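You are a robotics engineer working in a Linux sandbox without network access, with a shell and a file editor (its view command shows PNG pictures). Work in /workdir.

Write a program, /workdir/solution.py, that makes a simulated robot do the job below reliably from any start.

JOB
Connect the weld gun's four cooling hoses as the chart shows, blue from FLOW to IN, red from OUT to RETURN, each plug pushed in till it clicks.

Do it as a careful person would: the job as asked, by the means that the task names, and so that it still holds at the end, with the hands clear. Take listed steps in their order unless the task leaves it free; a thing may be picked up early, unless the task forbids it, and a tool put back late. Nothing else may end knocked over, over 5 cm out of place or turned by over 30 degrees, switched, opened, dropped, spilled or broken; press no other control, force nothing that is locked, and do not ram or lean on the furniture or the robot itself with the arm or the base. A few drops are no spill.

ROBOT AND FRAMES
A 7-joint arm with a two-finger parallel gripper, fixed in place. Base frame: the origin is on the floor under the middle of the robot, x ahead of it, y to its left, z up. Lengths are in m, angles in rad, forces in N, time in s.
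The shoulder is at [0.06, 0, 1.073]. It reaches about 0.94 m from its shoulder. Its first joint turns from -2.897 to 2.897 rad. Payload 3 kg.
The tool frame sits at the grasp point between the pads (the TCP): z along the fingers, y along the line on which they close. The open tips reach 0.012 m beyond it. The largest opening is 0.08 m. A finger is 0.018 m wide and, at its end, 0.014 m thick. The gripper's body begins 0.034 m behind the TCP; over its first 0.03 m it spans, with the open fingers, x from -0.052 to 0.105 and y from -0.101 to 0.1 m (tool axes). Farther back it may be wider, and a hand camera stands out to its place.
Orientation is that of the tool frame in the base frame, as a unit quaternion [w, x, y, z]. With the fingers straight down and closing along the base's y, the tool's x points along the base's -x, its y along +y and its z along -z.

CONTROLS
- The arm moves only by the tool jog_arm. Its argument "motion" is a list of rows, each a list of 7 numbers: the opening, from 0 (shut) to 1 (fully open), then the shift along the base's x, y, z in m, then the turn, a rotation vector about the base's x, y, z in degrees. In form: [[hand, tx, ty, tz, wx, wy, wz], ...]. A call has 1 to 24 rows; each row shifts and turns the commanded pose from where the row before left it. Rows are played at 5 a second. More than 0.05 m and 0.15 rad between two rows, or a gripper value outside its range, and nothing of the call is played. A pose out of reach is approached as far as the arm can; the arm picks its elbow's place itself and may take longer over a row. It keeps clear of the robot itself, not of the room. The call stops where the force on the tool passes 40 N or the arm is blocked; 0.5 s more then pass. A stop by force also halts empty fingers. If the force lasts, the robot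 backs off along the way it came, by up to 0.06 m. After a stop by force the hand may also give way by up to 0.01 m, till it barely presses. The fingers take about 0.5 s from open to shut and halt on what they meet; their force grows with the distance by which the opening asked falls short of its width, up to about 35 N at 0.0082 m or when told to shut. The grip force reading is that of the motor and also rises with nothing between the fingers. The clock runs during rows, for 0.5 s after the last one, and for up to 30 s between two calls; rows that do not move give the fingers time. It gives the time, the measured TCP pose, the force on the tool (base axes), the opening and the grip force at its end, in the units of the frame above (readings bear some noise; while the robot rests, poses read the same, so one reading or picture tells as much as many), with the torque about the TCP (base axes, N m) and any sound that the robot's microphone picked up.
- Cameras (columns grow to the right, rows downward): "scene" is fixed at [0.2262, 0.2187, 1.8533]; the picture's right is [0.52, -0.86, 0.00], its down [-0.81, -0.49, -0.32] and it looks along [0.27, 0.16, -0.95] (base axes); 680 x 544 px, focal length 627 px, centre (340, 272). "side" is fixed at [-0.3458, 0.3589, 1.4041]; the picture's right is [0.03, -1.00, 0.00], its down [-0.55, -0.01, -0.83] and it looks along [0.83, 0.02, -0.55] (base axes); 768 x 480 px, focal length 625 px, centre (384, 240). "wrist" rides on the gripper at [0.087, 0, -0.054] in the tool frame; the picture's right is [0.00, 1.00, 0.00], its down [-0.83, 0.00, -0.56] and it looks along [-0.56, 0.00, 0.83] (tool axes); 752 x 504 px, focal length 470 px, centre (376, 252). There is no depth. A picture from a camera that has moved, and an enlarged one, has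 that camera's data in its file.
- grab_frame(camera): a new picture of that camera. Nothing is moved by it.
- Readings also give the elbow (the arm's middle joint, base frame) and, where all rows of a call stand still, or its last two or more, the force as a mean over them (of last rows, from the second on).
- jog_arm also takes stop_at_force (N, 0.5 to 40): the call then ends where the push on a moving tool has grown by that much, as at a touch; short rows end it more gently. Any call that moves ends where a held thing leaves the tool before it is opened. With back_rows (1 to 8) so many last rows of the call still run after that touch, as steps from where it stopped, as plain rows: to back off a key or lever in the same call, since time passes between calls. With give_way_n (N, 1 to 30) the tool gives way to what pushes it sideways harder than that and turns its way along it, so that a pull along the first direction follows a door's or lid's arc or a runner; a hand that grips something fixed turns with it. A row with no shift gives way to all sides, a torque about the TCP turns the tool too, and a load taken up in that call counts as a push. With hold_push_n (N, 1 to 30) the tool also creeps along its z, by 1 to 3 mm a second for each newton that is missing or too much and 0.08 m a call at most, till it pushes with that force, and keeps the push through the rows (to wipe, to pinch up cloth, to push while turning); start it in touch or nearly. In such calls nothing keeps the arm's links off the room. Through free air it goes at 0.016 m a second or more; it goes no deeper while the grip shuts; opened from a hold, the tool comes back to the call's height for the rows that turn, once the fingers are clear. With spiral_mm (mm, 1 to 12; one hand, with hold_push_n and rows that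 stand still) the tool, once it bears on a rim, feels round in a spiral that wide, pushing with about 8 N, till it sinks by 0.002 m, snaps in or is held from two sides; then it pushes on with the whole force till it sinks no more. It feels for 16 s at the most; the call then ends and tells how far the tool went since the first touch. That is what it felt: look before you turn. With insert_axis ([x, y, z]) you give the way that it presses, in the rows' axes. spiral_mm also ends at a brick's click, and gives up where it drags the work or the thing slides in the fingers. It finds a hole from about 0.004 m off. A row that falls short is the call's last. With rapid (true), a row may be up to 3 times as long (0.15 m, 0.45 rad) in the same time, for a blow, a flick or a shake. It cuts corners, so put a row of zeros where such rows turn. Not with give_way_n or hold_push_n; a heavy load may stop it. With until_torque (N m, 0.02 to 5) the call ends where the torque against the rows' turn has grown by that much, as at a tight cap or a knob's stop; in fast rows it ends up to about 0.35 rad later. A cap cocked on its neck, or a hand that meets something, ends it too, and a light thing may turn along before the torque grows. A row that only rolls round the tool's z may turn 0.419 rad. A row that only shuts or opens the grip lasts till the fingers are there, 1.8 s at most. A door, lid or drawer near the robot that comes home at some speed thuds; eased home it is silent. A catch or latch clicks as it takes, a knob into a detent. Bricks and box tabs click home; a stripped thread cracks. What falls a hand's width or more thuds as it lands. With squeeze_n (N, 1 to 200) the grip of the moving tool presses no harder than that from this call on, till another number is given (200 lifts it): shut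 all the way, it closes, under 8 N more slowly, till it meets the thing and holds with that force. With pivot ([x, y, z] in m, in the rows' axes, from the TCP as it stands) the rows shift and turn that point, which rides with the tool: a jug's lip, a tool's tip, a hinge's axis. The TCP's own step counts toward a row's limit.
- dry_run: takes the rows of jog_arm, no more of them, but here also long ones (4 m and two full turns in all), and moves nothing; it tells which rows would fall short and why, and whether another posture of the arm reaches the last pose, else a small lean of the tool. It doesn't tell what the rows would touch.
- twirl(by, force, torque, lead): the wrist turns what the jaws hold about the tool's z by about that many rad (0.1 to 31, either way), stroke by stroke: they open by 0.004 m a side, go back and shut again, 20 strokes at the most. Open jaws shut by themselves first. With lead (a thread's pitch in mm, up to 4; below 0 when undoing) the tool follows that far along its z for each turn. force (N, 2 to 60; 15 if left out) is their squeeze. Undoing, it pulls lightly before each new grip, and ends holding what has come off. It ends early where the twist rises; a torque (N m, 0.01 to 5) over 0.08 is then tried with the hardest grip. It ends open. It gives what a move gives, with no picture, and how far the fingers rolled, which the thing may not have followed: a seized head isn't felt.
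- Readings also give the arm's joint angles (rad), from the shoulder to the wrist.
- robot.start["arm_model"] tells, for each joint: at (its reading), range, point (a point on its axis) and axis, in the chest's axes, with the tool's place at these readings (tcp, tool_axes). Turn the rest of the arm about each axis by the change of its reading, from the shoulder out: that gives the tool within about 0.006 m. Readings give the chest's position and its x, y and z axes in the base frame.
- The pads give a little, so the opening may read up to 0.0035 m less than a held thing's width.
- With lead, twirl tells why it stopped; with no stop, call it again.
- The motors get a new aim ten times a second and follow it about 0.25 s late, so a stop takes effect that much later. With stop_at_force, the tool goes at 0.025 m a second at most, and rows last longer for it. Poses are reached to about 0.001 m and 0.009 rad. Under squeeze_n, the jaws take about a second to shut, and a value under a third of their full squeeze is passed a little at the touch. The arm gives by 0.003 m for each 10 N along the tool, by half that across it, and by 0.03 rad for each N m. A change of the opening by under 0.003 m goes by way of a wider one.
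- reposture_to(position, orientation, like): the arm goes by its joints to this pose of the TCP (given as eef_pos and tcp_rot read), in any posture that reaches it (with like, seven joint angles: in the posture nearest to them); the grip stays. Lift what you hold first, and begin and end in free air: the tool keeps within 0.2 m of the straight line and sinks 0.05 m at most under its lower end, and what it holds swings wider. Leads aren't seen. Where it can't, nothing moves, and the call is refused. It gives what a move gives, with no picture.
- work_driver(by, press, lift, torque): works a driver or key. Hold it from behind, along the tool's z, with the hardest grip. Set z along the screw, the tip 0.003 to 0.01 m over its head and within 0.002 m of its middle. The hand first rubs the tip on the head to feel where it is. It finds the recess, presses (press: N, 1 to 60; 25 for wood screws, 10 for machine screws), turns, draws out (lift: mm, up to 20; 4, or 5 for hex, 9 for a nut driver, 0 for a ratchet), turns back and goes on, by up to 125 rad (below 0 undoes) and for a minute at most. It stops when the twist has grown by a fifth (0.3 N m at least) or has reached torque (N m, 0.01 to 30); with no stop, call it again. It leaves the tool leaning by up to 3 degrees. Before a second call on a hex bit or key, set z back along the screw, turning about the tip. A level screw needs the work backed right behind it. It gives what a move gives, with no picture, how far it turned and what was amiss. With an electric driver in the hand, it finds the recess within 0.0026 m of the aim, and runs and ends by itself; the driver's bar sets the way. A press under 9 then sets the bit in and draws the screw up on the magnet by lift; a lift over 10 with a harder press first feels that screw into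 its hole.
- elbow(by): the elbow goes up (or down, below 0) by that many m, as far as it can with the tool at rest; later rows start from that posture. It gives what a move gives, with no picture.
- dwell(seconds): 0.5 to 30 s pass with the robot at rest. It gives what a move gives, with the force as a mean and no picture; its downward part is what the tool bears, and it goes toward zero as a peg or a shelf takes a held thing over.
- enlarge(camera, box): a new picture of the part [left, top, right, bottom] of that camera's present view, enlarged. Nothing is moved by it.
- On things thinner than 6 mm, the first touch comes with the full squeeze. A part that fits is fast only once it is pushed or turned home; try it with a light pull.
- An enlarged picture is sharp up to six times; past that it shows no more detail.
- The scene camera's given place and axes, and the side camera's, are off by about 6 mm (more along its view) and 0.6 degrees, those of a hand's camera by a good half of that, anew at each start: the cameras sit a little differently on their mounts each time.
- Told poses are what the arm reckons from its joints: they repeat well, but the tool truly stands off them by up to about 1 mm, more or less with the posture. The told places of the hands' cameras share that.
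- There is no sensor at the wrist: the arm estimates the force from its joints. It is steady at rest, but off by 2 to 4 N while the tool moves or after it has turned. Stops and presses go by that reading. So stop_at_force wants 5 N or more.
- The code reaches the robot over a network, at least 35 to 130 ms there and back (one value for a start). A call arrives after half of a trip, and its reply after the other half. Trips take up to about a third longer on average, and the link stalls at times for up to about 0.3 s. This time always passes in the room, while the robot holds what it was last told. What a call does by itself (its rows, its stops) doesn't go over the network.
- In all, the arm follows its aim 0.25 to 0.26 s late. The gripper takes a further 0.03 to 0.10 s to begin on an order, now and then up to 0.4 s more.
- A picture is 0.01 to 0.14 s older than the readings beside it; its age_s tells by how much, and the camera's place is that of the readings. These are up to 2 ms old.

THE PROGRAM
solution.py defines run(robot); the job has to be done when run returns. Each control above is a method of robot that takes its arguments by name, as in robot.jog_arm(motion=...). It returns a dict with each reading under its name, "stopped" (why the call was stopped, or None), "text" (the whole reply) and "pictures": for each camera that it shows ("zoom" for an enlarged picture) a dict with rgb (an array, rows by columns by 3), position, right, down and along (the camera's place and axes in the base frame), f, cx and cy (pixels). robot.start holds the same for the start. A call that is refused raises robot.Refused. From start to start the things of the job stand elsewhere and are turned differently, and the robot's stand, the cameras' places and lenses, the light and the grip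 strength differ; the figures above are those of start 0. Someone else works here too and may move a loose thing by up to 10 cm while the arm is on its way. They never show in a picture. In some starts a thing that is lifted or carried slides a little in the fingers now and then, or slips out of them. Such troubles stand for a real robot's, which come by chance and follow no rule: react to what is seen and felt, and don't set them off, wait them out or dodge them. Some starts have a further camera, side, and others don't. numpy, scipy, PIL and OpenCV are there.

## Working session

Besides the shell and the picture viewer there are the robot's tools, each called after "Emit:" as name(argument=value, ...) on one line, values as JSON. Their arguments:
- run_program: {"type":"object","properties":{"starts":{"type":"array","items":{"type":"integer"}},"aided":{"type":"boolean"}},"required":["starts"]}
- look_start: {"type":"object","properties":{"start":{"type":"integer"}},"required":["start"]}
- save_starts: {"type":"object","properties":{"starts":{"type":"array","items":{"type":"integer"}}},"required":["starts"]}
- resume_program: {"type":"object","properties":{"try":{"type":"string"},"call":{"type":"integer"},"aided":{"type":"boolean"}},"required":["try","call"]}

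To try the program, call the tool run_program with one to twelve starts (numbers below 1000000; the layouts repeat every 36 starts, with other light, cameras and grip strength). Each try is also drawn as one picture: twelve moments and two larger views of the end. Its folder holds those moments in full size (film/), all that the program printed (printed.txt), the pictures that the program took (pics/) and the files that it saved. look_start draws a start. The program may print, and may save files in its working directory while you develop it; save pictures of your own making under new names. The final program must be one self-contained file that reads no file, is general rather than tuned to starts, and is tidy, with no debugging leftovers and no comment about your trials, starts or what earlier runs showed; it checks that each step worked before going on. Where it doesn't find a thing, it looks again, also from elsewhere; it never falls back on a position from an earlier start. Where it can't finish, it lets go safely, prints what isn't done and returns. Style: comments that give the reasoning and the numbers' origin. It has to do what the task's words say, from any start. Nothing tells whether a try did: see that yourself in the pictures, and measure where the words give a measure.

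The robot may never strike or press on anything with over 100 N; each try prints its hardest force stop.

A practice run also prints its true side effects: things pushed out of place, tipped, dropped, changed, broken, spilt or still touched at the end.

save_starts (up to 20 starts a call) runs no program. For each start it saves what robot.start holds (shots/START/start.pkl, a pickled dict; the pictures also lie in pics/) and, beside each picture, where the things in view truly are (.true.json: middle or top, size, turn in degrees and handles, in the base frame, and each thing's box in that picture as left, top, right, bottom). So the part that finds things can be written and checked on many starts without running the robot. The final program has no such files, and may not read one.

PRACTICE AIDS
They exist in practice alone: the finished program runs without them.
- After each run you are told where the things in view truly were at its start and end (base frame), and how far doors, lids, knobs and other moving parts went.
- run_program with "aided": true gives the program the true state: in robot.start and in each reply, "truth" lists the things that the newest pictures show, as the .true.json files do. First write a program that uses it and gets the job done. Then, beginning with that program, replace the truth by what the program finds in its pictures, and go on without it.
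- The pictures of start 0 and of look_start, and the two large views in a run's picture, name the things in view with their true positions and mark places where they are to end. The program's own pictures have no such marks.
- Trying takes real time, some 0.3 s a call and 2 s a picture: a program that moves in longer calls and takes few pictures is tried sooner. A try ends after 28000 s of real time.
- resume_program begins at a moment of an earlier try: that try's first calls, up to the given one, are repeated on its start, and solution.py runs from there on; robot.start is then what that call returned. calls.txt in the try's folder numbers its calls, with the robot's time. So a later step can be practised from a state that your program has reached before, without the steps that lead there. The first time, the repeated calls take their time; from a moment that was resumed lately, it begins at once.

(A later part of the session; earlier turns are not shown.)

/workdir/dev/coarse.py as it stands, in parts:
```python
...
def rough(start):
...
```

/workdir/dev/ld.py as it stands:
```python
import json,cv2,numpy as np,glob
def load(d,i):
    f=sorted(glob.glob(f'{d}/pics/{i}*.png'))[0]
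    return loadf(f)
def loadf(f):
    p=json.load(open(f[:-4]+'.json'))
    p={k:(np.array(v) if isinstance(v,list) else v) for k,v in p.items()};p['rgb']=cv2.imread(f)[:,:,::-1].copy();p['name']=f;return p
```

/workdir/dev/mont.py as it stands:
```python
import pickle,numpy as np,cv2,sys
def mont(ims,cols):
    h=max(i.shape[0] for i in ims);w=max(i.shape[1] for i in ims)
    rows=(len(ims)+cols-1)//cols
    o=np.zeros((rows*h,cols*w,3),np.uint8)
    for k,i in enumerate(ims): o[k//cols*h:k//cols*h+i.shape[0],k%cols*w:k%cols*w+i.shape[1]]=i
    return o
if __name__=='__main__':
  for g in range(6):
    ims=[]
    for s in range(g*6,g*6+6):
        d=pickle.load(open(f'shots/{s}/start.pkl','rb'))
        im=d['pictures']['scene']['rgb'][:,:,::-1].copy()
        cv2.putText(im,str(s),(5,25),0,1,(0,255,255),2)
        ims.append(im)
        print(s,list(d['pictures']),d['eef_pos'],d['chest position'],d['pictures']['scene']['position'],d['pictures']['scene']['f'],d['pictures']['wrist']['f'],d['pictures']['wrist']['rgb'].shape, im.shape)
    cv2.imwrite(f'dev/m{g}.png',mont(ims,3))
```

Emit:
run_program(starts=[2,3,5,6,8,10,11,14,16,25,28,29])

```text
start 2: the program ran to its end; ended at 15 s after 16 calls; force stops 0; side effects: none; picture: runs/007_start2/film.png
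truly, at the start (base frame, m): blue hose middle [0.22, 0.551, 0.744]; blue hose plug middle [0.084, 0.669, 0.748], turned -130.0 degrees; blue hose plug middle [0.356, 0.431, 0.748], turned -130.0 degrees; red hose middle [0.311, 0.574, 0.744]; red hose plug middle [0.2, 0.716, 0.748], turned -141.0 degrees; red hose plug middle [0.421, 0.43, 0.748], turned -141.0 degrees; blue hose middle [0.636, 0.294, 0.746]; blue hose plug middle [0.478, 0.366, 0.748], turned 67.0 degrees; blue hose plug middle [0.74, 0.152, 0.748], turned -142.0 degrees; red hose middle [0.572, 0.349, 0.744]; red hose plug middle [0.449, 0.481, 0.748], turned -119.0 degrees; red hose plug middle [0.689, 0.209, 0.748], turned -138.0 degrees
truly, at the end (base frame, m): blue hose middle [0.22, 0.551, 0.744]; blue hose plug middle [0.084, 0.669, 0.748], turned -130.0 degrees; blue hose plug middle [0.356, 0.431, 0.748], turned -130.0 degrees; red hose middle [0.311, 0.574, 0.744]; red hose plug middle [0.2, 0.716, 0.748], turned -141.0 degrees; red hose plug middle [0.421, 0.43, 0.748], turned -141.0 degrees; blue hose middle [0.636, 0.294, 0.746]; blue hose plug middle [0.478, 0.366, 0.748], turned 67.0 degrees; blue hose plug middle [0.74, 0.152, 0.748], turned -142.0 degrees; red hose middle [0.572, 0.349, 0.744]; red hose plug middle [0.449, 0.481, 0.748], turned -119.0 degrees; red hose plug middle [0.689, 0.209, 0.748], turned -138.0 degrees; hose chart middle [0.784, 0.601, 0.873], turned -47.0 degrees

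start 3: the program ran to its end; ended at 16 s after 16 calls; force stops 0; side effects: none; picture: runs/007_start3/film.png
truly, at the start (base frame, m): blue hose middle [0.253, 0.469, 0.746]; blue hose plug middle [0.15, 0.616, 0.748], turned -144.0 degrees; blue hose plug middle [0.349, 0.315, 0.748], turned 33.0 degrees; red hose middle [0.302, 0.458, 0.744]; red hose plug middle [0.138, 0.535, 0.748], turned -115.0 degrees; red hose plug middle [0.465, 0.379, 0.748], turned -115.0 degrees; blue hose middle [0.732, 0.143, 0.744]; blue hose plug middle [0.582, 0.244, 0.748], turned -123.0 degrees; blue hose plug middle [0.882, 0.041, 0.748], turned -123.0 degrees; red hose middle [0.538, 0.135, 0.744]; red hose plug middle [0.429, 0.279, 0.748], turned -142.0 degrees; red hose plug middle [0.646, -0.01, 0.748], turned -142.0 degrees
truly, at the end (base frame, m): blue hose middle [0.253, 0.469, 0.746]; blue hose plug middle [0.15, 0.616, 0.748], turned -144.0 degrees; blue hose plug middle [0.349, 0.315, 0.748], turned 33.0 degrees; red hose middle [0.302, 0.458, 0.744]; red hose plug middle [0.138, 0.535, 0.748], turned -115.0 degrees; red hose plug middle [0.465, 0.379, 0.748], turned -115.0 degrees; blue hose middle [0.732, 0.143, 0.744]; blue hose plug middle [0.582, 0.244, 0.748], turned -123.0 degrees; blue hose plug middle [0.882, 0.041, 0.748], turned -123.0 degrees; red hose middle [0.538, 0.135, 0.744]; red hose plug middle [0.429, 0.279, 0.748], turned -142.0 degrees; red hose plug middle [0.646, -0.01, 0.748], turned -142.0 degrees; hose chart middle [0.824, 0.498, 0.873], turned -24.0 degrees

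start 5: the program ran to its end; ended at 15 s after 16 calls; force stops 0; side effects: none; picture: runs/007_start5/film.png
truly, at the start (base frame, m): blue hose middle [0.168, 0.386, 0.744]; blue hose plug middle [0.042, 0.516, 0.748], turned -135.0 degrees; blue hose plug middle [0.293, 0.255, 0.748], turned -135.0 degrees; red hose middle [0.212, 0.464, 0.744]; red hose plug middle [0.104, 0.61, 0.748], turned -143.0 degrees; red hose plug middle [0.318, 0.318, 0.748], turned -143.0 degrees; blue hose middle [0.573, 0.141, 0.744]; blue hose plug middle [0.464, 0.286, 0.748], turned -142.0 degrees; blue hose plug middle [0.68, -0.005, 0.748], turned -143.0 degrees; red hose middle [0.539, 0.111, 0.744]; red hose plug middle [0.427, 0.252, 0.748], turned -141.0 degrees; red hose plug middle [0.651, -0.032, 0.748], turned -141.0 degrees
truly, at the end (base frame, m): blue hose middle [0.168, 0.386, 0.744]; blue hose plug middle [0.042, 0.516, 0.748], turned -135.0 degrees; blue hose plug middle [0.293, 0.255, 0.748], turned -135.0 degrees; red hose middle [0.212, 0.464, 0.744]; red hose plug middle [0.104, 0.61, 0.748], turned -143.0 degrees; red hose plug middle [0.318, 0.318, 0.748], turned -143.0 degrees; blue hose middle [0.573, 0.141, 0.744]; blue hose plug middle [0.464, 0.286, 0.748], turned -142.0 degrees; blue hose plug middle [0.68, -0.005, 0.748], turned -143.0 degrees; red hose middle [0.539, 0.111, 0.744]; red hose plug middle [0.427, 0.252, 0.748], turned -141.0 degrees; red hose plug middle [0.651, -0.032, 0.748], turned -141.0 degrees; hose chart middle [0.603, 0.601, 0.873], turned -49.0 degrees

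start 6: the program ran to its end; ended at 15 s after 16 calls; force stops 0; side effects: none; picture: runs/007_start6/film.png
truly, at the start (base frame, m): blue hose middle [0.144, 0.554, 0.744]; blue hose plug middle [0.007, 0.672, 0.748], turned -130.0 degrees; blue hose plug middle [0.281, 0.435, 0.748], turned -130.0 degrees; red hose middle [0.261, 0.551, 0.744]; red hose plug middle [0.153, 0.696, 0.748], turned -143.0 degrees; red hose plug middle [0.367, 0.404, 0.748], turned -143.0 degrees; blue hose middle [0.618, 0.211, 0.744]; blue hose plug middle [0.499, 0.348, 0.748], turned -138.0 degrees; blue hose plug middle [0.736, 0.073, 0.748], turned -138.0 degrees; red hose middle [0.511, 0.172, 0.744]; red hose plug middle [0.408, 0.321, 0.748], turned -145.0 degrees; red hose plug middle [0.612, 0.022, 0.748], turned -145.0 degrees
truly, at the end (base frame, m): blue hose middle [0.144, 0.554, 0.744]; blue hose plug middle [0.007, 0.672, 0.748], turned -130.0 degrees; blue hose plug middle [0.281, 0.435, 0.748], turned -130.0 degrees; red hose middle [0.261, 0.551, 0.744]; red hose plug middle [0.153, 0.696, 0.748], turned -143.0 degrees; red hose plug middle [0.367, 0.404, 0.748], turned -143.0 degrees; blue hose middle [0.618, 0.211, 0.744]; blue hose plug middle [0.499, 0.348, 0.748], turned -138.0 degrees; blue hose plug middle [0.736, 0.073, 0.748], turned -138.0 degrees; red hose middle [0.511, 0.172, 0.744]; red hose plug middle [0.408, 0.321, 0.748], turned -145.0 degrees; red hose plug middle [0.612, 0.022, 0.748], turned -145.0 degrees; hose chart middle [0.699, 0.647, 0.873], turned -60.0 degrees

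start 8: the program ran to its end; ended at 16 s after 16 calls; force stops 0; side effects: none; picture: runs/007_start8/film.png
truly, at the start (base frame, m): blue hose middle [0.281, 0.446, 0.744]; blue hose plug middle [0.139, 0.559, 0.748], turned -127.0 degrees; blue hose plug middle [0.422, 0.332, 0.748], turned -128.0 degrees; red hose middle [0.372, 0.425, 0.747]; red hose plug middle [0.225, 0.529, 0.748], turned 94.0 degrees; red hose plug middle [0.497, 0.29, 0.748], turned -130.0 degrees; blue hose middle [0.656, 0.089, 0.744]; blue hose plug middle [0.535, 0.223, 0.748], turned -137.0 degrees; blue hose plug middle [0.776, -0.047, 0.748], turned -138.0 degrees; red hose middle [0.656, -0.033, 0.744]; red hose plug middle [0.545, 0.111, 0.748], turned -142.0 degrees; red hose plug middle [0.764, -0.177, 0.748], turned -142.0 degrees
truly, at the end (base frame, m): blue hose middle [0.281, 0.446, 0.744]; blue hose plug middle [0.139, 0.559, 0.748], turned -127.0 degrees; blue hose plug middle [0.422, 0.332, 0.748], turned -128.0 degrees; red hose middle [0.372, 0.425, 0.747]; red hose plug middle [0.225, 0.529, 0.748], turned 94.0 degrees; red hose plug middle [0.497, 0.29, 0.748], turned -130.0 degrees; blue hose middle [0.656, 0.089, 0.744]; blue hose plug middle [0.535, 0.223, 0.748], turned -137.0 degrees; blue hose plug middle [0.776, -0.047, 0.748], turned -138.0 degrees; red hose middle [0.656, -0.033, 0.744]; red hose plug middle [0.545, 0.111, 0.748], turned -142.0 degrees; red hose plug middle [0.764, -0.177, 0.748], turned -142.0 degrees; hose chart middle [0.653, 0.528, 0.873], turned -42.0 degrees

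start 10: the program ran to its end; ended at 16 s after 16 calls; force stops 0; side effects: none; picture: runs/007_start10/film.png
truly, at the start (base frame, m): blue hose middle [0.328, 0.614, 0.744]; blue hose plug middle [0.215, 0.756, 0.748], turned -141.0 degrees; blue hose plug middle [0.44, 0.472, 0.748], turned -141.0 degrees; red hose middle [0.339, 0.526, 0.747]; red hose plug middle [0.188, 0.629, 0.748], turned -123.0 degrees; red hose plug middle [0.49, 0.429, 0.748], turned 56.0 degrees; blue hose middle [0.675, 0.193, 0.747]; blue hose plug middle [0.541, 0.314, 0.748], turned 48.0 degrees; blue hose plug middle [0.808, 0.07, 0.748], turned -152.0 degrees; red hose middle [0.741, 0.15, 0.744]; red hose plug middle [0.632, 0.292, 0.748], turned -140.0 degrees; red hose plug middle [0.848, 0.005, 0.748], turned -138.0 degrees
truly, at the end (base frame, m): blue hose middle [0.328, 0.614, 0.744]; blue hose plug middle [0.215, 0.756, 0.748], turned -141.0 degrees; blue hose plug middle [0.44, 0.472, 0.748], turned -141.0 degrees; red hose middle [0.339, 0.526, 0.747]; red hose plug middle [0.188, 0.629, 0.748], turned -123.0 degrees; red hose plug middle [0.49, 0.429, 0.748], turned 56.0 degrees; blue hose middle [0.675, 0.193, 0.747]; blue hose plug middle [0.541, 0.314, 0.748], turned 48.0 degrees; blue hose plug middle [0.808, 0.07, 0.748], turned -152.0 degrees; red hose middle [0.741, 0.15, 0.744]; red hose plug middle [0.632, 0.292, 0.748], turned -140.0 degrees; red hose plug middle [0.848, 0.005, 0.748], turned -138.0 degrees; hose chart middle [0.833, 0.561, 0.873], turned -42.0 degrees

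start 11: the program ran to its end; ended at 19 s after 16 calls; force stops 0; side effects: none; picture: runs/007_start11/film.png
truly, at the start (base frame, m): blue hose middle [0.288, 0.311, 0.744]; blue hose plug middle [0.17, 0.448, 0.748], turned -138.0 degrees; blue hose plug middle [0.405, 0.173, 0.748], turned -139.0 degrees; red hose middle [0.349, 0.436, 0.744]; red hose plug middle [0.268, 0.597, 0.748], turned -153.0 degrees; red hose plug middle [0.429, 0.273, 0.748], turned -153.0 degrees; blue hose middle [0.611, 0.133, 0.744]; blue hose plug middle [0.507, 0.281, 0.748], turned -144.0 degrees; blue hose plug middle [0.714, -0.016, 0.748], turned -144.0 degrees; red hose middle [0.62, -0.019, 0.744]; red hose plug middle [0.492, 0.109, 0.748], turned -134.0 degrees; red hose plug middle [0.746, -0.148, 0.748], turned -134.0 degrees
truly, at the end (base frame, m): blue hose middle [0.288, 0.311, 0.744]; blue hose plug middle [0.17, 0.448, 0.748], turned -138.0 degrees; blue hose plug middle [0.405, 0.173, 0.748], turned -139.0 degrees; red hose middle [0.349, 0.436, 0.744]; red hose plug middle [0.268, 0.597, 0.748], turned -153.0 degrees; red hose plug middle [0.429, 0.273, 0.748], turned -153.0 degrees; blue hose middle [0.611, 0.133, 0.744]; blue hose plug middle [0.507, 0.281, 0.748], turned -144.0 degrees; blue hose plug middle [0.714, -0.016, 0.748], turned -144.0 degrees; red hose middle [0.62, -0.019, 0.744]; red hose plug middle [0.492, 0.109, 0.748], turned -134.0 degrees; red hose plug middle [0.746, -0.148, 0.748], turned -134.0 degrees; hose chart middle [0.78, 0.428, 0.873], turned -54.0 degrees

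start 14: the program ran to its end; ended at 20 s after 16 calls; force stops 0; side effects: none; picture: runs/007_start14/film.png
truly, at the start (base frame, m): blue hose middle [0.534, 0.392, 0.744]; blue hose plug middle [0.412, 0.526, 0.748], turned -137.0 degrees; blue hose plug middle [0.654, 0.257, 0.748], turned -137.0 degrees; red hose middle [0.396, 0.403, 0.744]; red hose plug middle [0.266, 0.529, 0.748], turned -134.0 degrees; red hose plug middle [0.524, 0.274, 0.748], turned -134.0 degrees; blue hose middle [0.717, 0.177, 0.744]; blue hose plug middle [0.584, 0.304, 0.748], turned -126.0 degrees; blue hose plug middle [0.873, 0.086, 0.748], turned -126.0 degrees; red hose middle [0.749, 0.083, 0.744]; red hose plug middle [0.596, 0.18, 0.748], turned -122.0 degrees; red hose plug middle [0.9, -0.016, 0.748], turned -122.0 degrees
truly, at the end (base frame, m): blue hose middle [0.534, 0.392, 0.744]; blue hose plug middle [0.412, 0.526, 0.748], turned -137.0 degrees; blue hose plug middle [0.654, 0.257, 0.748], turned -137.0 degrees; red hose middle [0.396, 0.403, 0.744]; red hose plug middle [0.266, 0.529, 0.748], turned -134.0 degrees; red hose plug middle [0.524, 0.274, 0.748], turned -134.0 degrees; blue hose middle [0.717, 0.177, 0.744]; blue hose plug middle [0.584, 0.304, 0.748], turned -126.0 degrees; blue hose plug middle [0.873, 0.086, 0.748], turned -126.0 degrees; red hose middle [0.749, 0.083, 0.744]; red hose plug middle [0.596, 0.18, 0.748], turned -122.0 degrees; red hose plug middle [0.9, -0.016, 0.748], turned -122.0 degrees; hose chart middle [0.864, 0.481, 0.873], turned -42.0 degrees

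start 16: the program ran to its end; ended at 19 s after 16 calls; force stops 0; side effects: none; picture: runs/007_start16/film.png
truly, at the start (base frame, m): blue hose middle [0.174, 0.427, 0.744]; blue hose plug middle [0.044, 0.554, 0.748], turned -134.0 degrees; blue hose plug middle [0.302, 0.299, 0.748], turned -134.0 degrees; red hose middle [0.296, 0.454, 0.749]; red hose plug middle [0.149, 0.557, 0.748], turned -127.0 degrees; red hose plug middle [0.437, 0.339, 0.748], turned -127.0 degrees; blue hose middle [0.513, 0.254, 0.744]; blue hose plug middle [0.376, 0.373, 0.748], turned -129.0 degrees; blue hose plug middle [0.655, 0.142, 0.748], turned -129.0 degrees; red hose middle [0.524, 0.16, 0.744]; red hose plug middle [0.361, 0.237, 0.748], turned -115.0 degrees; red hose plug middle [0.687, 0.081, 0.748], turned -115.0 degrees
truly, at the end (base frame, m): blue hose middle [0.174, 0.427, 0.744]; blue hose plug middle [0.044, 0.554, 0.748], turned -134.0 degrees; blue hose plug middle [0.302, 0.299, 0.748], turned -134.0 degrees; red hose middle [0.296, 0.454, 0.749]; red hose plug middle [0.149, 0.557, 0.748], turned -127.0 degrees; red hose plug middle [0.437, 0.339, 0.748], turned -127.0 degrees; blue hose middle [0.513, 0.254, 0.744]; blue hose plug middle [0.376, 0.373, 0.748], turned -129.0 degrees; blue hose plug middle [0.655, 0.142, 0.748], turned -129.0 degrees; red hose middle [0.524, 0.16, 0.744]; red hose plug middle [0.361, 0.237, 0.748], turned -115.0 degrees; red hose plug middle [0.687, 0.081, 0.748], turned -115.0 degrees; hose chart middle [0.705, 0.563, 0.873], turned -57.0 degrees

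start 25: the program ran to its end; ended at 16 s after 16 calls; force stops 0; side effects: none; picture: runs/007_start25/film.png
truly, at the start (base frame, m): blue hose middle [0.225, 0.589, 0.744]; blue hose plug middle [0.122, 0.738, 0.748], turned -145.0 degrees; blue hose plug middle [0.325, 0.439, 0.748], turned -145.0 degrees; red hose middle [0.321, 0.535, 0.745]; red hose plug middle [0.168, 0.632, 0.749], turned 105.0 degrees; red hose plug middle [0.476, 0.44, 0.748], turned -121.0 degrees; blue hose middle [0.525, 0.262, 0.744]; blue hose plug middle [0.37, 0.346, 0.748], turned 67.0 degrees; blue hose plug middle [0.672, 0.159, 0.748], turned -124.0 degrees; red hose middle [0.563, 0.154, 0.748]; red hose plug middle [0.414, 0.258, 0.748], turned 60.0 degrees; red hose plug middle [0.717, 0.057, 0.748], turned -131.0 degrees
truly, at the end (base frame, m): blue hose middle [0.225, 0.589, 0.744]; blue hose plug middle [0.122, 0.738, 0.748], turned -145.0 degrees; blue hose plug middle [0.325, 0.439, 0.748], turned -145.0 degrees; red hose middle [0.321, 0.535, 0.745]; red hose plug middle [0.168, 0.632, 0.749], turned 105.0 degrees; red hose plug middle [0.476, 0.44, 0.748], turned -121.0 degrees; blue hose middle [0.525, 0.262, 0.744]; blue hose plug middle [0.37, 0.346, 0.748], turned 67.0 degrees; blue hose plug middle [0.672, 0.159, 0.748], turned -124.0 degrees; red hose middle [0.563, 0.154, 0.748]; red hose plug middle [0.414, 0.258, 0.748], turned 60.0 degrees; red hose plug middle [0.717, 0.057, 0.748], turned -131.0 degrees; hose chart middle [0.645, 0.708, 0.873], turned -41.0 degrees

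start 28: the program ran to its end; ended at 15 s after 16 calls; force stops 0; side effects: none; picture: runs/007_start28/film.png
truly, at the start (base frame, m): blue hose middle [0.211, 0.582, 0.747]; blue hose plug middle [0.137, 0.745, 0.748], turned 27.0 degrees; blue hose plug middle [0.272, 0.411, 0.748], turned 179.0 degrees; red hose middle [0.207, 0.491, 0.746]; red hose plug middle [0.062, 0.597, 0.749], turned 87.0 degrees; red hose plug middle [0.364, 0.399, 0.749], turned 125.0 degrees; blue hose middle [0.656, 0.221, 0.744]; blue hose plug middle [0.508, 0.324, 0.748], turned -124.0 degrees; blue hose plug middle [0.804, 0.116, 0.748], turned -124.0 degrees; red hose middle [0.472, 0.236, 0.744]; red hose plug middle [0.348, 0.369, 0.748], turned -136.0 degrees; red hose plug middle [0.594, 0.102, 0.748], turned -136.0 degrees
truly, at the end (base frame, m): blue hose middle [0.211, 0.582, 0.747]; blue hose plug middle [0.137, 0.745, 0.748], turned 27.0 degrees; blue hose plug middle [0.272, 0.411, 0.748], turned 179.0 degrees; red hose middle [0.207, 0.491, 0.746]; red hose plug middle [0.062, 0.597, 0.749], turned 87.0 degrees; red hose plug middle [0.364, 0.399, 0.749], turned 125.0 degrees; blue hose middle [0.656, 0.221, 0.744]; blue hose plug middle [0.508, 0.324, 0.748], turned -124.0 degrees; blue hose plug middle [0.804, 0.116, 0.748], turned -124.0 degrees; red hose middle [0.472, 0.236, 0.744]; red hose plug middle [0.348, 0.369, 0.748], turned -136.0 degrees; red hose plug middle [0.594, 0.102, 0.748], turned -136.0 degrees; hose chart middle [0.718, 0.61, 0.873], turned -29.0 degrees

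start 29: the program ran to its end; ended at 18 s after 16 calls; force stops 0; side effects: none; picture: runs/007_start29/film.png
truly, at the start (base frame, m): blue hose middle [0.316, 0.465, 0.744]; blue hose plug middle [0.152, 0.541, 0.748], turned -114.0 degrees; blue hose plug middle [0.48, 0.387, 0.748], turned -113.0 degrees; red hose middle [0.434, 0.441, 0.749]; red hose plug middle [0.328, 0.588, 0.748], turned -143.0 degrees; red hose plug middle [0.544, 0.297, 0.748], turned -143.0 degrees; blue hose middle [0.783, 0.081, 0.744]; blue hose plug middle [0.654, 0.207, 0.748], turned -134.0 degrees; blue hose plug middle [0.912, -0.047, 0.748], turned -134.0 degrees; red hose middle [0.678, 0.005, 0.744]; red hose plug middle [0.559, 0.142, 0.748], turned -139.0 degrees; red hose plug middle [0.794, -0.133, 0.748], turned -139.0 degrees
truly, at the end (base frame, m): blue hose middle [0.316, 0.465, 0.744]; blue hose plug middle [0.152, 0.541, 0.748], turned -114.0 degrees; blue hose plug middle [0.48, 0.387, 0.748], turned -113.0 degrees; red hose middle [0.434, 0.441, 0.749]; red hose plug middle [0.328, 0.588, 0.748], turned -143.0 degrees; red hose plug middle [0.544, 0.297, 0.748], turned -143.0 degrees; blue hose middle [0.783, 0.081, 0.744]; blue hose plug middle [0.654, 0.207, 0.748], turned -134.0 degrees; blue hose plug middle [0.912, -0.047, 0.748], turned -134.0 degrees; red hose middle [0.678, 0.005, 0.744]; red hose plug middle [0.559, 0.142, 0.748], turned -139.0 degrees; red hose plug middle [0.794, -0.133, 0.748], turned -139.0 degrees; hose chart middle [0.839, 0.515, 0.873], turned -51.0 degrees
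```

```bash
cd /workdir; cat > dev/t2.py <<'E'
import sys;sys.path.insert(0,'dev')
from base import *;from ld import *;from mont import mont
ims=[]
for n,d in enumerate(sorted(glob.glob('runs/007_*'))):
    F=sorted(glob.glob(d+'/pics/*wrist.png'))[1:]
    p=loadf(F[1]);L=np.log(p['rgb'].astype(float)+10)[100:300];print(d,np.median(p['rgb'][100:300],(0,1)),np.median(L[...,0]-L[...,1]).round(2),np.median(L[...,1]-L[...,2]).round(2))
    ims.append(cv2.resize(cv2.imread(F[n%8]),None,fx=.66,fy=.66,interpolation=cv2.INTER_AREA))
cv2.imwrite('dev/v.png',mont(ims,4))
E
python3 dev/t2.py
```

```text
runs/007_start10 [114. 110.  93.] 0.02 0.16
runs/007_start11 [121. 113.  98.] 0.05 0.13
runs/007_start14 [120. 110.  92.] 0.07 0.17
runs/007_start16 [126. 117.  98.] 0.06 0.17
runs/007_start2 [107.  95.  76.] 0.1 0.21
runs/007_start25 [169. 162. 138.] 0.04 0.16
runs/007_start28 [147. 144. 125.] 0.02 0.13
runs/007_start29 [140. 132. 114.] 0.05 0.14
runs/007_start3 [122. 114.  93.] 0.05 0.19
runs/007_start5 [153. 147. 126.] 0.03 0.15
runs/007_start6 [150. 130. 101.] 0.13 0.24
runs/007_start8 [122. 114.  94.] 0.05 0.19
```

View /workdir/dev/v.png

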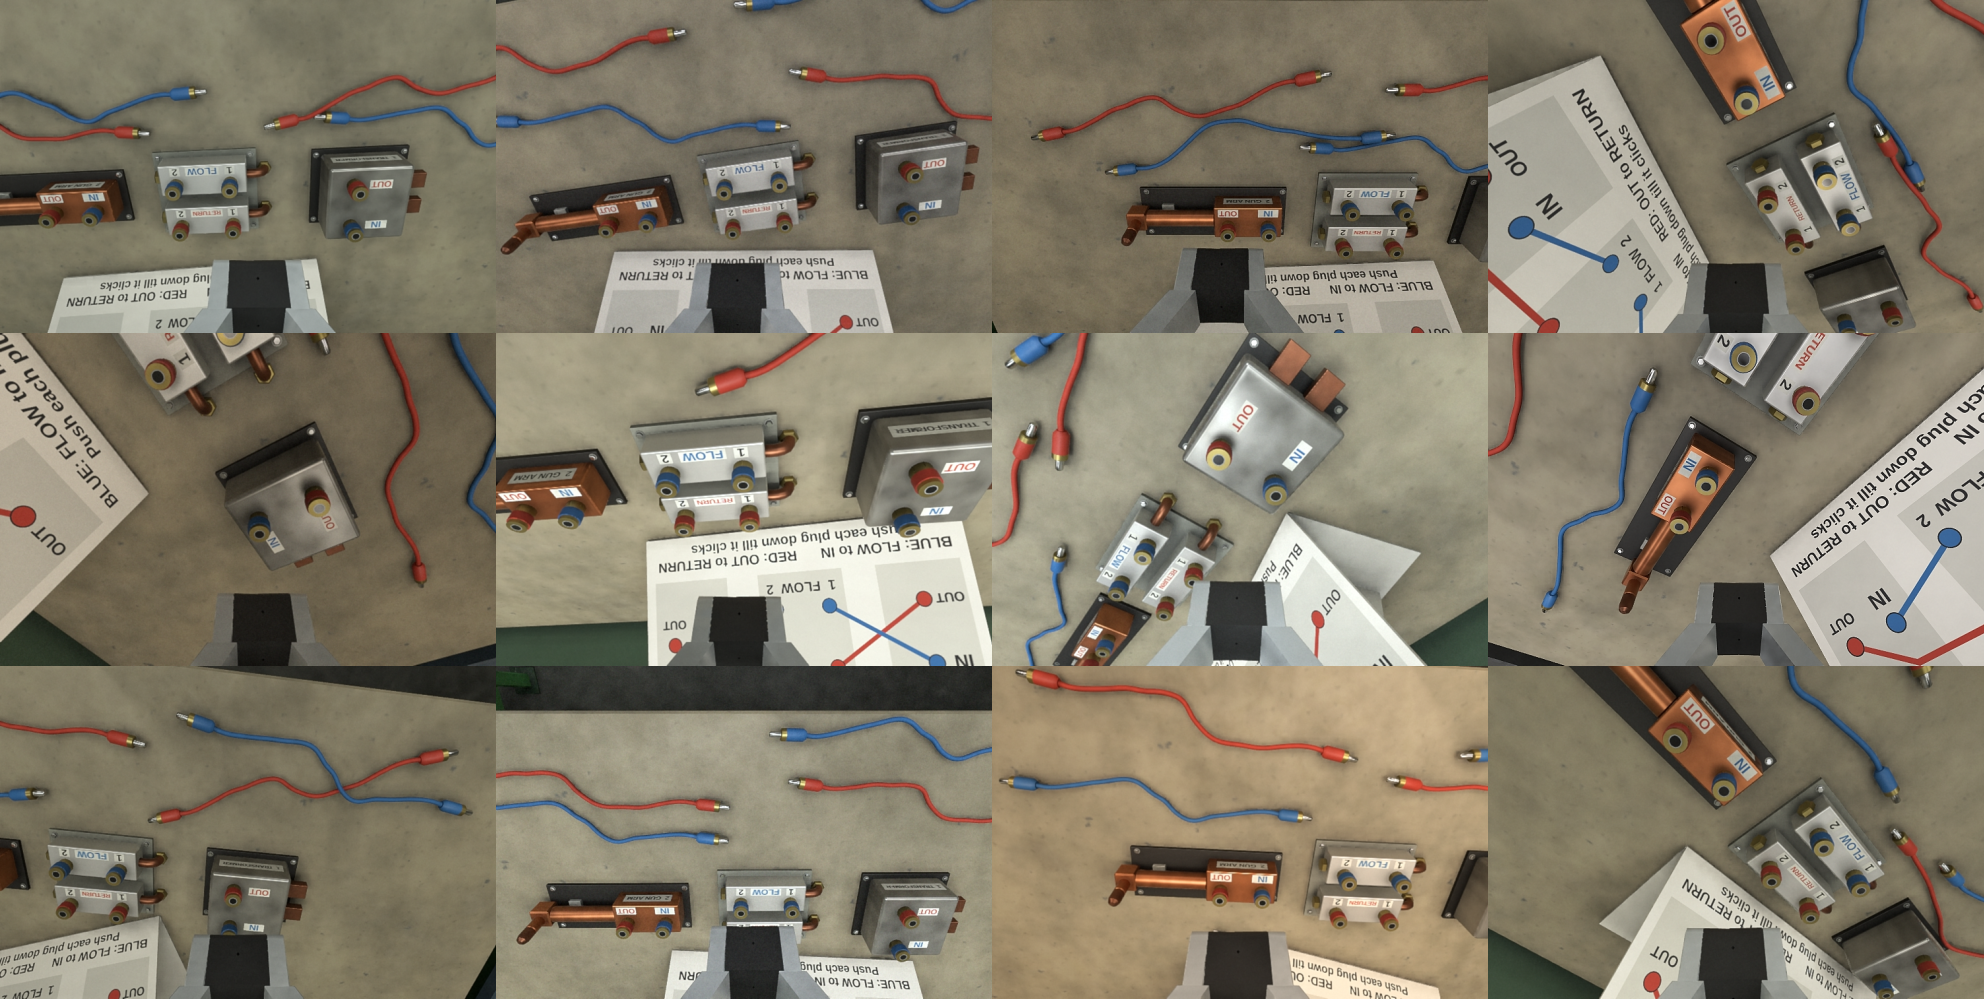

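```bash
cd /workdir; cat > dev/t3.py <<'E'
import sys;sys.path.insert(0,'dev')
from base import *;from ld import *;from mont import mont
H=np.zeros((500,700));C=np.zeros((500,700,3))
for n,d in enumerate(sorted(glob.glob('runs/007_*'))):
    F=sorted(glob.glob(d+'/pics/*wrist.png'))[1:]
    L=np.log(loadf(F[1])['rgb'].astype(float)+8)[100:300];ca=np.median(L[...,0]-L[...,1])-.06;cb=np.median(L[...,1]-L[...,2])-.17
    for f in F[3:]:
        im=cv2.GaussianBlur(loadf(f)['rgb'].astype(np.float32),(0,0),.8);L=np.log(im+8);a=L[...,0]-L[...,1]-ca;b=L[...,1]-L[...,2]-cb
        k=np.ones((3,3),np.uint8);ok=(cv2.morphologyEx(a,cv2.MORPH_GRADIENT,k)<.1)&(cv2.morphologyEx(b,cv2.MORPH_GRADIENT,k)<.1)
        i=np.clip((300-b[ok]*250).astype(int),0,499);j=np.clip((300+a[ok]*250).astype(int),0,699)
        np.add.at(H,(i,j),1);np.add.at(C,(i,j),im[ok])
o=C/np.maximum(C.max(-1,keepdims=True),1)*255*np.clip(np.log1p(H)/5,0,1)[...,None];o=o[...,::-1].astype(np.uint8).copy()
for t in np.arange(-1,1.6,.25):
    cv2.line(o,(int(300+t*250),0),(int(300+t*250),499),(70,70,70));cv2.line(o,(0,int(300-t*250)),(699,int(300-t*250)),(70,70,70))
    cv2.putText(o,'%.2f'%t,(int(300+t*250),495),0,.35,(255,255,255));cv2.putText(o,'%.2f'%t,(0,int(300-t*250)),0,.35,(255,255,255))
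cv2.imwrite('dev/v.png',o)
E
python3 dev/t3.py
```

```text
(no output)
```

View /workdir/dev/v.png

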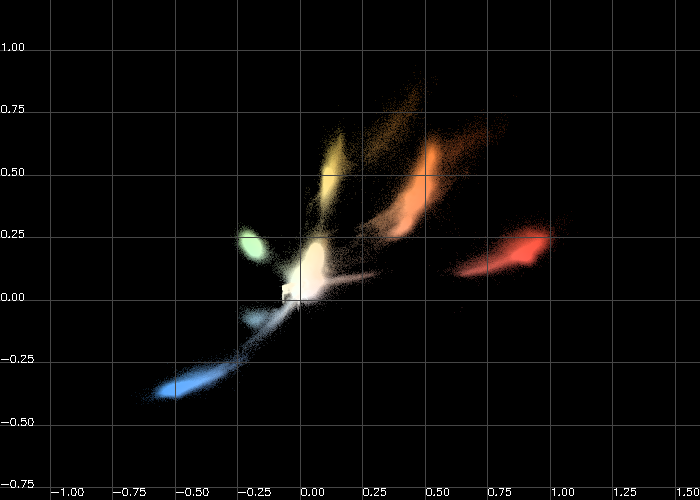

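```bash
cd /workdir; mkdir -p src; cat > src/10_geometry.py <<'E'
import itertools

import cv2
import numpy as np
from scipy import ndimage
from scipy.optimize import least_squares
from scipy.spatial.transform import Rotation

# ---------------------------------------------------------------- dimensions
# From the robot's description.
SHOULDER = np.array([0.06, 0.0, 1.073])
FULL_OPENING = 0.08
LENS = np.array([0.087, 0.0, -0.054])                 # hand camera, tool frame
LENS_AXES = np.array([[0.0, 1.0, 0.0], [-0.8269, 0.0, -0.5623], [-0.5623, 0.0, 0.8269]]).T
# The arm's foot, 0.333 under the shoulder, is about level with the bench. This only
# serves the first look; after it the bench's height follows from the sockets.
FOOT_LEVEL = SHOULDER[2] - 0.333

# Parts, measured in triangulated close-ups. A plug's place is the middle of the face
# of its brass collar, which meets the socket's top when the plug is home. Along its
# axis the nipple runs from 0 to NIPPLE, the collar back to -COLLAR, the coloured
# sleeve on to -PLUG_BACK.
PLUG_RADIUS, HOSE_RADIUS = 0.008, 0.004
NIPPLE, COLLAR, PLUG_BACK = 0.015, 0.008, 0.033
SOCKET_RADIUS = 0.011
MANIFOLD_PITCH = (0.072, 0.064)                       # port 1 to port 2, FLOW to RETURN
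SOCKET_HEIGHT = {"FLOW": 0.061, "RETURN": 0.061, "transformer": 0.077, "gun": 0.067}

UP = np.array([0.0, 0.0, 1.0])


class Trouble(Exception):
    """A step didn't work; the message says what was seen or felt."""


# ------------------------------------------------------------------ geometry
def unit(v):
    v = np.asarray(v, float)
    return v / np.linalg.norm(v, axis=-1, keepdims=True)


def norm(v):
    return np.linalg.norm(v, axis=-1)


def level(degrees):
    """The level unit vector of that bearing."""
    return np.array([np.cos(np.radians(degrees)), np.sin(np.radians(degrees)), 0.0])


def bearing(v):
    return float(np.degrees(np.arctan2(v[1], v[0])))


def wrap(degrees):
    return (degrees + 180.0) % 360.0 - 180.0


def turn(axis, degrees):
    return Rotation.from_rotvec(unit(axis) * np.radians(degrees)).as_matrix()


def rotvec(matrix):
    return Rotation.from_matrix(matrix).as_rotvec()


def angle(a, b):
    return float(np.degrees(np.arccos(np.clip(unit(a) @ unit(b), -1, 1))))


def at_height(point, z):
    return np.array([point[0], point[1], z])


def ramp(x, low, high):
    return np.clip((x - low) / (high - low), 0.0, 1.0)


E
cat > src/20_view.py <<'E'
# ------------------------------------------------------------------ pictures
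def log_chroma(rgb):
    """log(R/G), log(G/B) and log G. The ratios don't change with brightness; the
    blur and the offset keep the grain of dark pixels out of them."""
    logs = np.log(cv2.GaussianBlur(np.asarray(rgb, np.float32), (0, 0), 0.6) + 8.0)
    return logs[..., 0] - logs[..., 1], logs[..., 1] - logs[..., 2], logs[..., 1]


def colour_cast(rgb):
    """A camera's cast, from a picture that the bench top (0.06, 0.17) mostly fills."""
    a, b, light = log_chroma(rgb)
    lit = light > np.percentile(light, 70) - 0.4
    return float(np.median(a[lit]) - 0.06), float(np.median(b[lit]) - 0.17)


class View:
    """A picture, its camera and maps (0 to 1) of how red, blue and brass it is.

    In log chroma the parts lie at: blue (-0.5, -0.35), red (0.9, 0.2), brass
    (0.12, 0.5), copper (0.5, 0.5), bench (0.06, 0.17). The ramps run between these.
    """

    def __init__(self, picture, cast=(0.0, 0.0), mount=np.zeros(6)):
        self.f = picture["f"]
        self.centre = np.array([picture["cx"], picture["cy"]]) - 0.5   # of pixel indices
        self.told_place = np.array(picture["position"], float)
        self.told_axes = np.array([picture["right"], picture["down"], picture["along"]], float).T
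        self.remount(mount)
        a, b, self.light = log_chroma(picture["rgb"])
        a, b = a - np.float32(cast[0]), b - np.float32(cast[1])
        self.yellow = b - np.abs(a - 0.1)
        self.maps = {"blue": ramp(-a - b, 0.05, 0.55), "red": ramp(a - b, 0.14, 0.5),
                     "brass": ramp(self.yellow, 0.2, 0.38), "seen": np.ones_like(a)}

    def remount(self, mount):
        """Corrects the told camera by a shift and a turn in its own axes."""
        self.place = self.told_place + self.told_axes @ mount[:3]
        self.axes = self.told_axes @ Rotation.from_rotvec(mount[3:]).as_matrix()

    def pixels(self, points):
        local = (points - self.place) @ self.axes
        return self.centre + self.f * local[..., :2] / np.maximum(local[..., 2:], 1e-3)

    def rays(self, pixels):
        slopes = (np.asarray(pixels, float) - self.centre) / self.f
        return unit(slopes @ self.axes[:, :2].T + self.axes[:, 2])

    def on_level(self, pixels, z):
        rays = self.rays(pixels)
        return self.place + rays * (z - self.place[2]) / np.minimum(rays[..., 2:], -0.02)

    def sample(self, image, points):
        """The image (or the map of that name) where these points show; 0 outside."""
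        image = self.maps[image] if isinstance(image, str) else image
        uv = self.pixels(points)
        return ndimage.map_coordinates(image, [uv[..., 1].ravel(), uv[..., 0].ravel()],
                                       order=1).reshape(uv.shape[:-1])


def hose_strip(view):
    """Rough middle and facing of the strip of bench where the hoses lie, or None."""
    kernel = np.ones((21, 21), np.uint8)              # drops wide red or blue things
    thin = sum(cv2.morphologyEx(view.maps[c], cv2.MORPH_TOPHAT, kernel) for c in ("red", "blue"))
    points = view.on_level(np.argwhere(thin > 0.8)[:, ::-1], FOOT_LEVEL)
    points = points[norm((points - SHOULDER)[:, :2]) < 0.9]
    cells = np.unique(np.round(points / 0.015), axis=0) * 0.015
    if len(cells) < 25:                               # less than one hose
        return None
    _, facing, offset = max((np.sum(np.abs(cells @ level(a) - o) < 0.07), a, o)
                            for a in range(-180, 180, 3) for o in np.arange(0.25, 0.9, 0.02))
    ahead, right = level(facing), level(facing - 90)
    cells = cells[np.abs(cells @ ahead - offset) < 0.07]
    middle = ahead * np.mean(cells @ ahead) + right * np.mean(np.percentile(cells @ right, [3, 97]))
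    return at_height(middle, FOOT_LEVEL), facing


E
cat > src/30_sockets.py <<'E'
# ------------------------------------------------------------------- sockets
def socket_marks(view, z):
    """Empty sockets in a view, as (pixel of the bore, colour of the band).

    The view is redrawn from above at about the sockets' height z, where a socket's
    top is a brass ring (radii 5 to 10 mm) round a bore that isn't brass.
    """
    cell = 0.001
    middle = view.on_level(view.centre, z)
    steps = np.arange(-0.36, 0.36, cell)
    grid = middle + np.stack([*np.meshgrid(steps, steps), np.zeros((len(steps),) * 2)], -1)
    yellow = np.minimum(view.sample(view.yellow, grid), 0.45)
    dy, dx = np.mgrid[-9:10, -9:10] * cell
    radius, sector = np.hypot(dx, dy), np.floor(np.arctan2(dy, dx) / np.pi * 3) % 6

    def mean_over(part):
        return cv2.filter2D(yellow, -1, (part / part.sum()).astype(np.float32))

    ring = (radius > 0.006) & (radius < 0.0083)
    weakest = np.min([mean_over(ring & (sector == k)) for k in range(6)], axis=0)
    score = np.minimum(weakest - 0.1, weakest - mean_over(radius < 0.003))
    marks = []
    for i, j in np.argwhere((score > 0.12) & (score == ndimage.maximum_filter(score, 15))):
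        bore = grid[i, j]
        # The bore's middle, to a fraction of a pixel: the centroid of what isn't brass.
        disc = np.stack([dx, dy, 0 * dx], -1)[radius < 0.009] * 0.75
        for _ in range(5):
            weight = 1 - ramp(view.sample(view.yellow, bore + disc), 0.4 * weakest[i, j], 0.85 * weakest[i, j])
            bore = bore + weight @ disc / (weight.sum() + 1e-6)
        # The band is 4 to 14 mm under the top; look at the side that faces the camera.
        facing = bearing(view.place - bore)
        band = np.array([bore + SOCKET_RADIUS * level(facing + a) - UP * down
                         for a in (-35, 0, 35) for down in (0.007, 0.009, 0.011)])
        share, colour = max((view.sample(c, band).mean(), c) for c in ("red", "blue"))
        marks.append((view.pixels(bore), colour if share > 0.4 else None))
    return marks


def name_sockets(points, colours):
    """Names the eight sockets among rough sightings, or returns None.

    The manifold is the rectangle with two blue FLOW and two red RETURN sockets. Seen
    from FLOW's side, as the chart is drawn, its ports 1 and the transformer are on the
    left, its ports 2 and the gun arm on the right. On both units IN is blue, OUT red.
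    """
    groups = []
    for point, colour in zip(points, colours):
        near = [g for g in groups if g[0] == colour and norm(np.mean(g[1], 0) - point) < 0.022]
        if near:
            near[0][1].append(point)
        elif colour:
            groups.append((colour, [point]))
    blue, red = ([np.mean(g[1], 0) for g in groups if g[0] == c] for c in ("blue", "red"))
    for flow1, flow2 in itertools.permutations(blue, 2):
        if abs(norm(flow2 - flow1) - MANIFOLD_PITCH[0]) > 0.008 or len(red) < 4:
            continue
        right = unit(flow2 - flow1)
        ahead = np.cross(UP, right)
        found = {"FLOW 1": flow1, "FLOW 2": flow2}
        for port in "12":
            wanted = found["FLOW " + port] + ahead * MANIFOLD_PITCH[1]
            found.update({"RETURN " + port: p for p in red if norm(p - wanted) < 0.012})
        middle = (flow1 + flow2 + ahead * MANIFOLD_PITCH[1]) / 2
        for inlet, outlet in itertools.product(blue, red):
            side = ((inlet + outlet) / 2 - middle) @ right
            if 0.04 < norm(inlet - outlet) < 0.08 and abs(side) > 0.1:
                unit_name, way = ("gun", right) if side > 0 else ("transformer", -ahead)
                if angle(outlet - inlet, way) < 30:
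                    found[unit_name + " IN"], found[unit_name + " OUT"] = inlet, outlet
        if len(found) == 8:
            return found
    return None


def adjust(sightings, rough):
    """Fits the sockets and the hand camera's mounting to all (view, marks) at once.

    Views from several bearings and heights separate the two. Returns the sockets, the
    mounting and the least number of views that agree on any one socket.
    """
    names = list(rough)
    fit = np.concatenate([np.zeros(6)] + [rough[n] for n in names])
    for gate in (0.02, 0.004):                        # m; the second round drops strays
        pairs = []
        for view, marks in sightings:
            view.remount(fit[:6])
            for pixel, _ in marks:
                misses = norm(np.cross(fit[6:].reshape(-1, 3) - view.place, view.rays(pixel)))
                if misses.min() < gate:
                    pairs.append((view, int(misses.argmin()), pixel))

        def errors(x, begin=fit, pairs=pairs):
            for view, _ in sightings:
                view.remount(x[:6])
            places = x[6:].reshape(-1, 3)
            # Marks are good to 0.4 px; the mounting is told to about 4 mm and 0.4 degrees.
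            return np.concatenate([(view.pixels(places[k]) - pixel) / 0.4 for view, k, pixel in pairs]
                                  + [x[:3] / 0.004, x[3:6] / 0.007, (x[6:] - begin[6:]) / 0.05])

        fit = least_squares(errors, fit, loss="soft_l1", x_scale=0.001).x
    for view, _ in sightings:
        view.remount(fit[:6])
    support = min(sum(k == n for _, k, _ in pairs) for n in range(len(names)))
    return dict(zip(names, fit[6:].reshape(-1, 3))), fit[:6], support


E
cat > dev/lib.py <<'E'
import glob,sys,pickle,json,re,os
sys.path.insert(0,'dev')
for _f in sorted(glob.glob('src/[0-8]*.py')): exec(compile(open(_f).read(),_f,'exec'))
from ld import load,loadf
from mont import mont
np.set_printoptions(suppress=True,linewidth=200)
E
cat > dev/t4.py <<'E'
exec(open('dev/lib.py').read())
import time
out={}
for d in sorted(glob.glob('runs/007_*')):
    t=time.time()
    P=[loadf(f) for f in sorted(glob.glob(d+'/pics/*wrist.png'))[1:]]
    cast=colour_cast(P[1]['rgb']);V=[View(p,cast) for p in P]
    S=[(v,socket_marks(v,.807)) for v in V]
    pts=[v.on_level(px,.807) for v,m in S[:3] for px,c in m];cols=[c for v,m in S[:3] for px,c in m]
    r=name_sockets(pts,cols)
    print(d,[len(m) for v,m in S],np.round(cast,2),round(time.time()-t,1))
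    if r is None: print('FAIL');continue
    s,mt,sup=adjust(S,r);X=np.array(list(s.values()))
    e=[min(norm(v.pixels(X)-px)) for v,m in S for px,c in m];e=np.array(e)
    M=np.mean([s[k] for k in s if k[0] in 'FR'],0);u=unit((s['FLOW 2']+s['RETURN 2']-s['FLOW 1']-s['RETURN 1'])*[1,1,0]);B=np.array([u,np.cross(UP,u),UP])
    print('  ',(mt*1000).round(1),sup,'rms',np.sqrt(np.mean(e[e<3]**2)).round(2),(e>=3).sum(),M.round(4),round(bearing(u)+90,1),*[(B@(s[k]-M)*1000).round().astype(int) for k in ['transformer IN','transformer OUT','gun IN','gun OUT']])
    out[d]=(s,mt,cast)
pickle.dump(out,open('dev/surv.pkl','wb'))
E
python3 dev/t4.py
```

```text
runs/007_start10 [8, 7, 5, 6, 6, 6, 6, 2] [-0.04  0.  ] 1.5
   [-3.7  0.8  2.2  2.6  4.7 -1.7] 2 rms 0.29 0 [0.6371 0.4248 0.8012] 45.0 [-193   28   23] [-193  -32   23] [147  -2   6] [203  -2   5]
runs/007_start11 [7, 8, 6, 7, 5, 6, 7, 4] [-0.01 -0.03] 1.5
   [ 2.1 -3.5 -2.4 -7.9 -3.7  1.2] 4 rms 0.4 0 [0.6017 0.3194 0.8012] 45.1 [-193   28   22] [-193  -32   23] [147  -2   6] [203  -2   6]
runs/007_start14 [7, 7, 6, 7, 6, 7, 8, 5] [0.01 0.01] 1.4
   [ 5.5  1.7 -5.3 -0.2 -2.4 -2.8] 5 rms 0.41 0 [0.6738 0.3905 0.8017] 45.0 [-193   28   22] [-193  -32   22] [147  -2   6] [203  -2   6]
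runs/007_start16 [6, 8, 6, 7, 5, 7, 8, 5] [-0. -0.] 1.4
   [ 0.4  0.   5.1 -2.6 -2.5  0.5] 4 rms 0.23 0 [0.4959 0.4253 0.8019] 45.1 [-193   28   22] [-193  -32   22] [147  -2   6] [203  -2   6]
runs/007_start2 [5, 8, 7, 6, 3, 6, 8, 6] [0.03 0.05] 1.4
   [-3.9 -1.5  3.8 -2.3  2.8 -1.5] 4 rms 0.84 0 [0.5667 0.4964 0.7986] 44.9 [-195   28   21] [-194  -32   22] [148  -2   7] [205  -2   6]
runs/007_start25 [5, 6, 4, 8, 5, 8, 6, 5] [-0.02 -0.01] 1.4
   [ 0.9 -3.4 -1.4  2.4 -0.8  1.3] 3 rms 0.43 0 [0.567  0.4966 0.7993] 45.2 [-193   28   22] [-193  -32   22] [147  -2   6] [204  -2   5]
runs/007_start28 [5, 7, 8, 6, 4, 7, 6, 6] [-0.04 -0.04] 1.4
   [ 0.2  4.9 -1.1  4.2 -3.1 -5.9] 3 rms 0.29 0 [0.5314 0.4617 0.803 ] 45.2 [-193   28   22] [-193  -32   22] [147  -2   6] [203  -2   6]
runs/007_start29 [8, 8, 6, 7, 6, 6, 7, 4] [-0.   -0.03] 1.4
   [-1.1  1.1 -8.5  3.2  0.4 -7.1] 4 rms 0.47 0 [0.6373 0.3552 0.8009] 45.0 [-193   28   22] [-193  -32   22] [147  -2   6] [203  -2   6]
runs/007_start3 [5, 8, 7, 7, 4, 7, 8, 6] [-0.01  0.03] 1.4
   [ 2.6 -3.4  5.8 -3.9  3.  -2.2] 4 rms 0.97 0 [0.6026 0.3901 0.7993] 45.1 [-194   29   21] [-194  -32   22] [147  -2   6] [203  -3   8]
runs/007_start5 [5, 6, 4, 5, 5, 7, 8, 6] [-0.03 -0.02] 1.4
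   [-4.2 -2.2 -3.1 -0.3  7.8  1.3] 3 rms 0.59 0 [0.4966 0.4266 0.7995] 45.0 [-194   28   22] [-194  -32   22] [148  -2   6] [204  -2   6]
runs/007_start6 [6, 8, 6, 6, 5, 7, 8, 5] [0.07 0.07] 1.5
   [ 0.9  0.7  8.7 -3.3  2.2 -4.9] 4 rms 0.31 0 [0.4958 0.4969 0.8022] 45.0 [-193   28   22] [-193  -32   22] [147  -2   6] [203  -2   6]
runs/007_start8 [7, 8, 6, 7, 5, 7, 8, 5] [-0.01  0.02] 1.4
   [ 0.1  0.3  9.8 -3.5  0.4  8.9] 5 rms 0.42 0 [0.6023 0.3192 0.7999] 45.0 [-193   28   23] [-193  -32   23] [147  -2   5] [203  -2   5]
```

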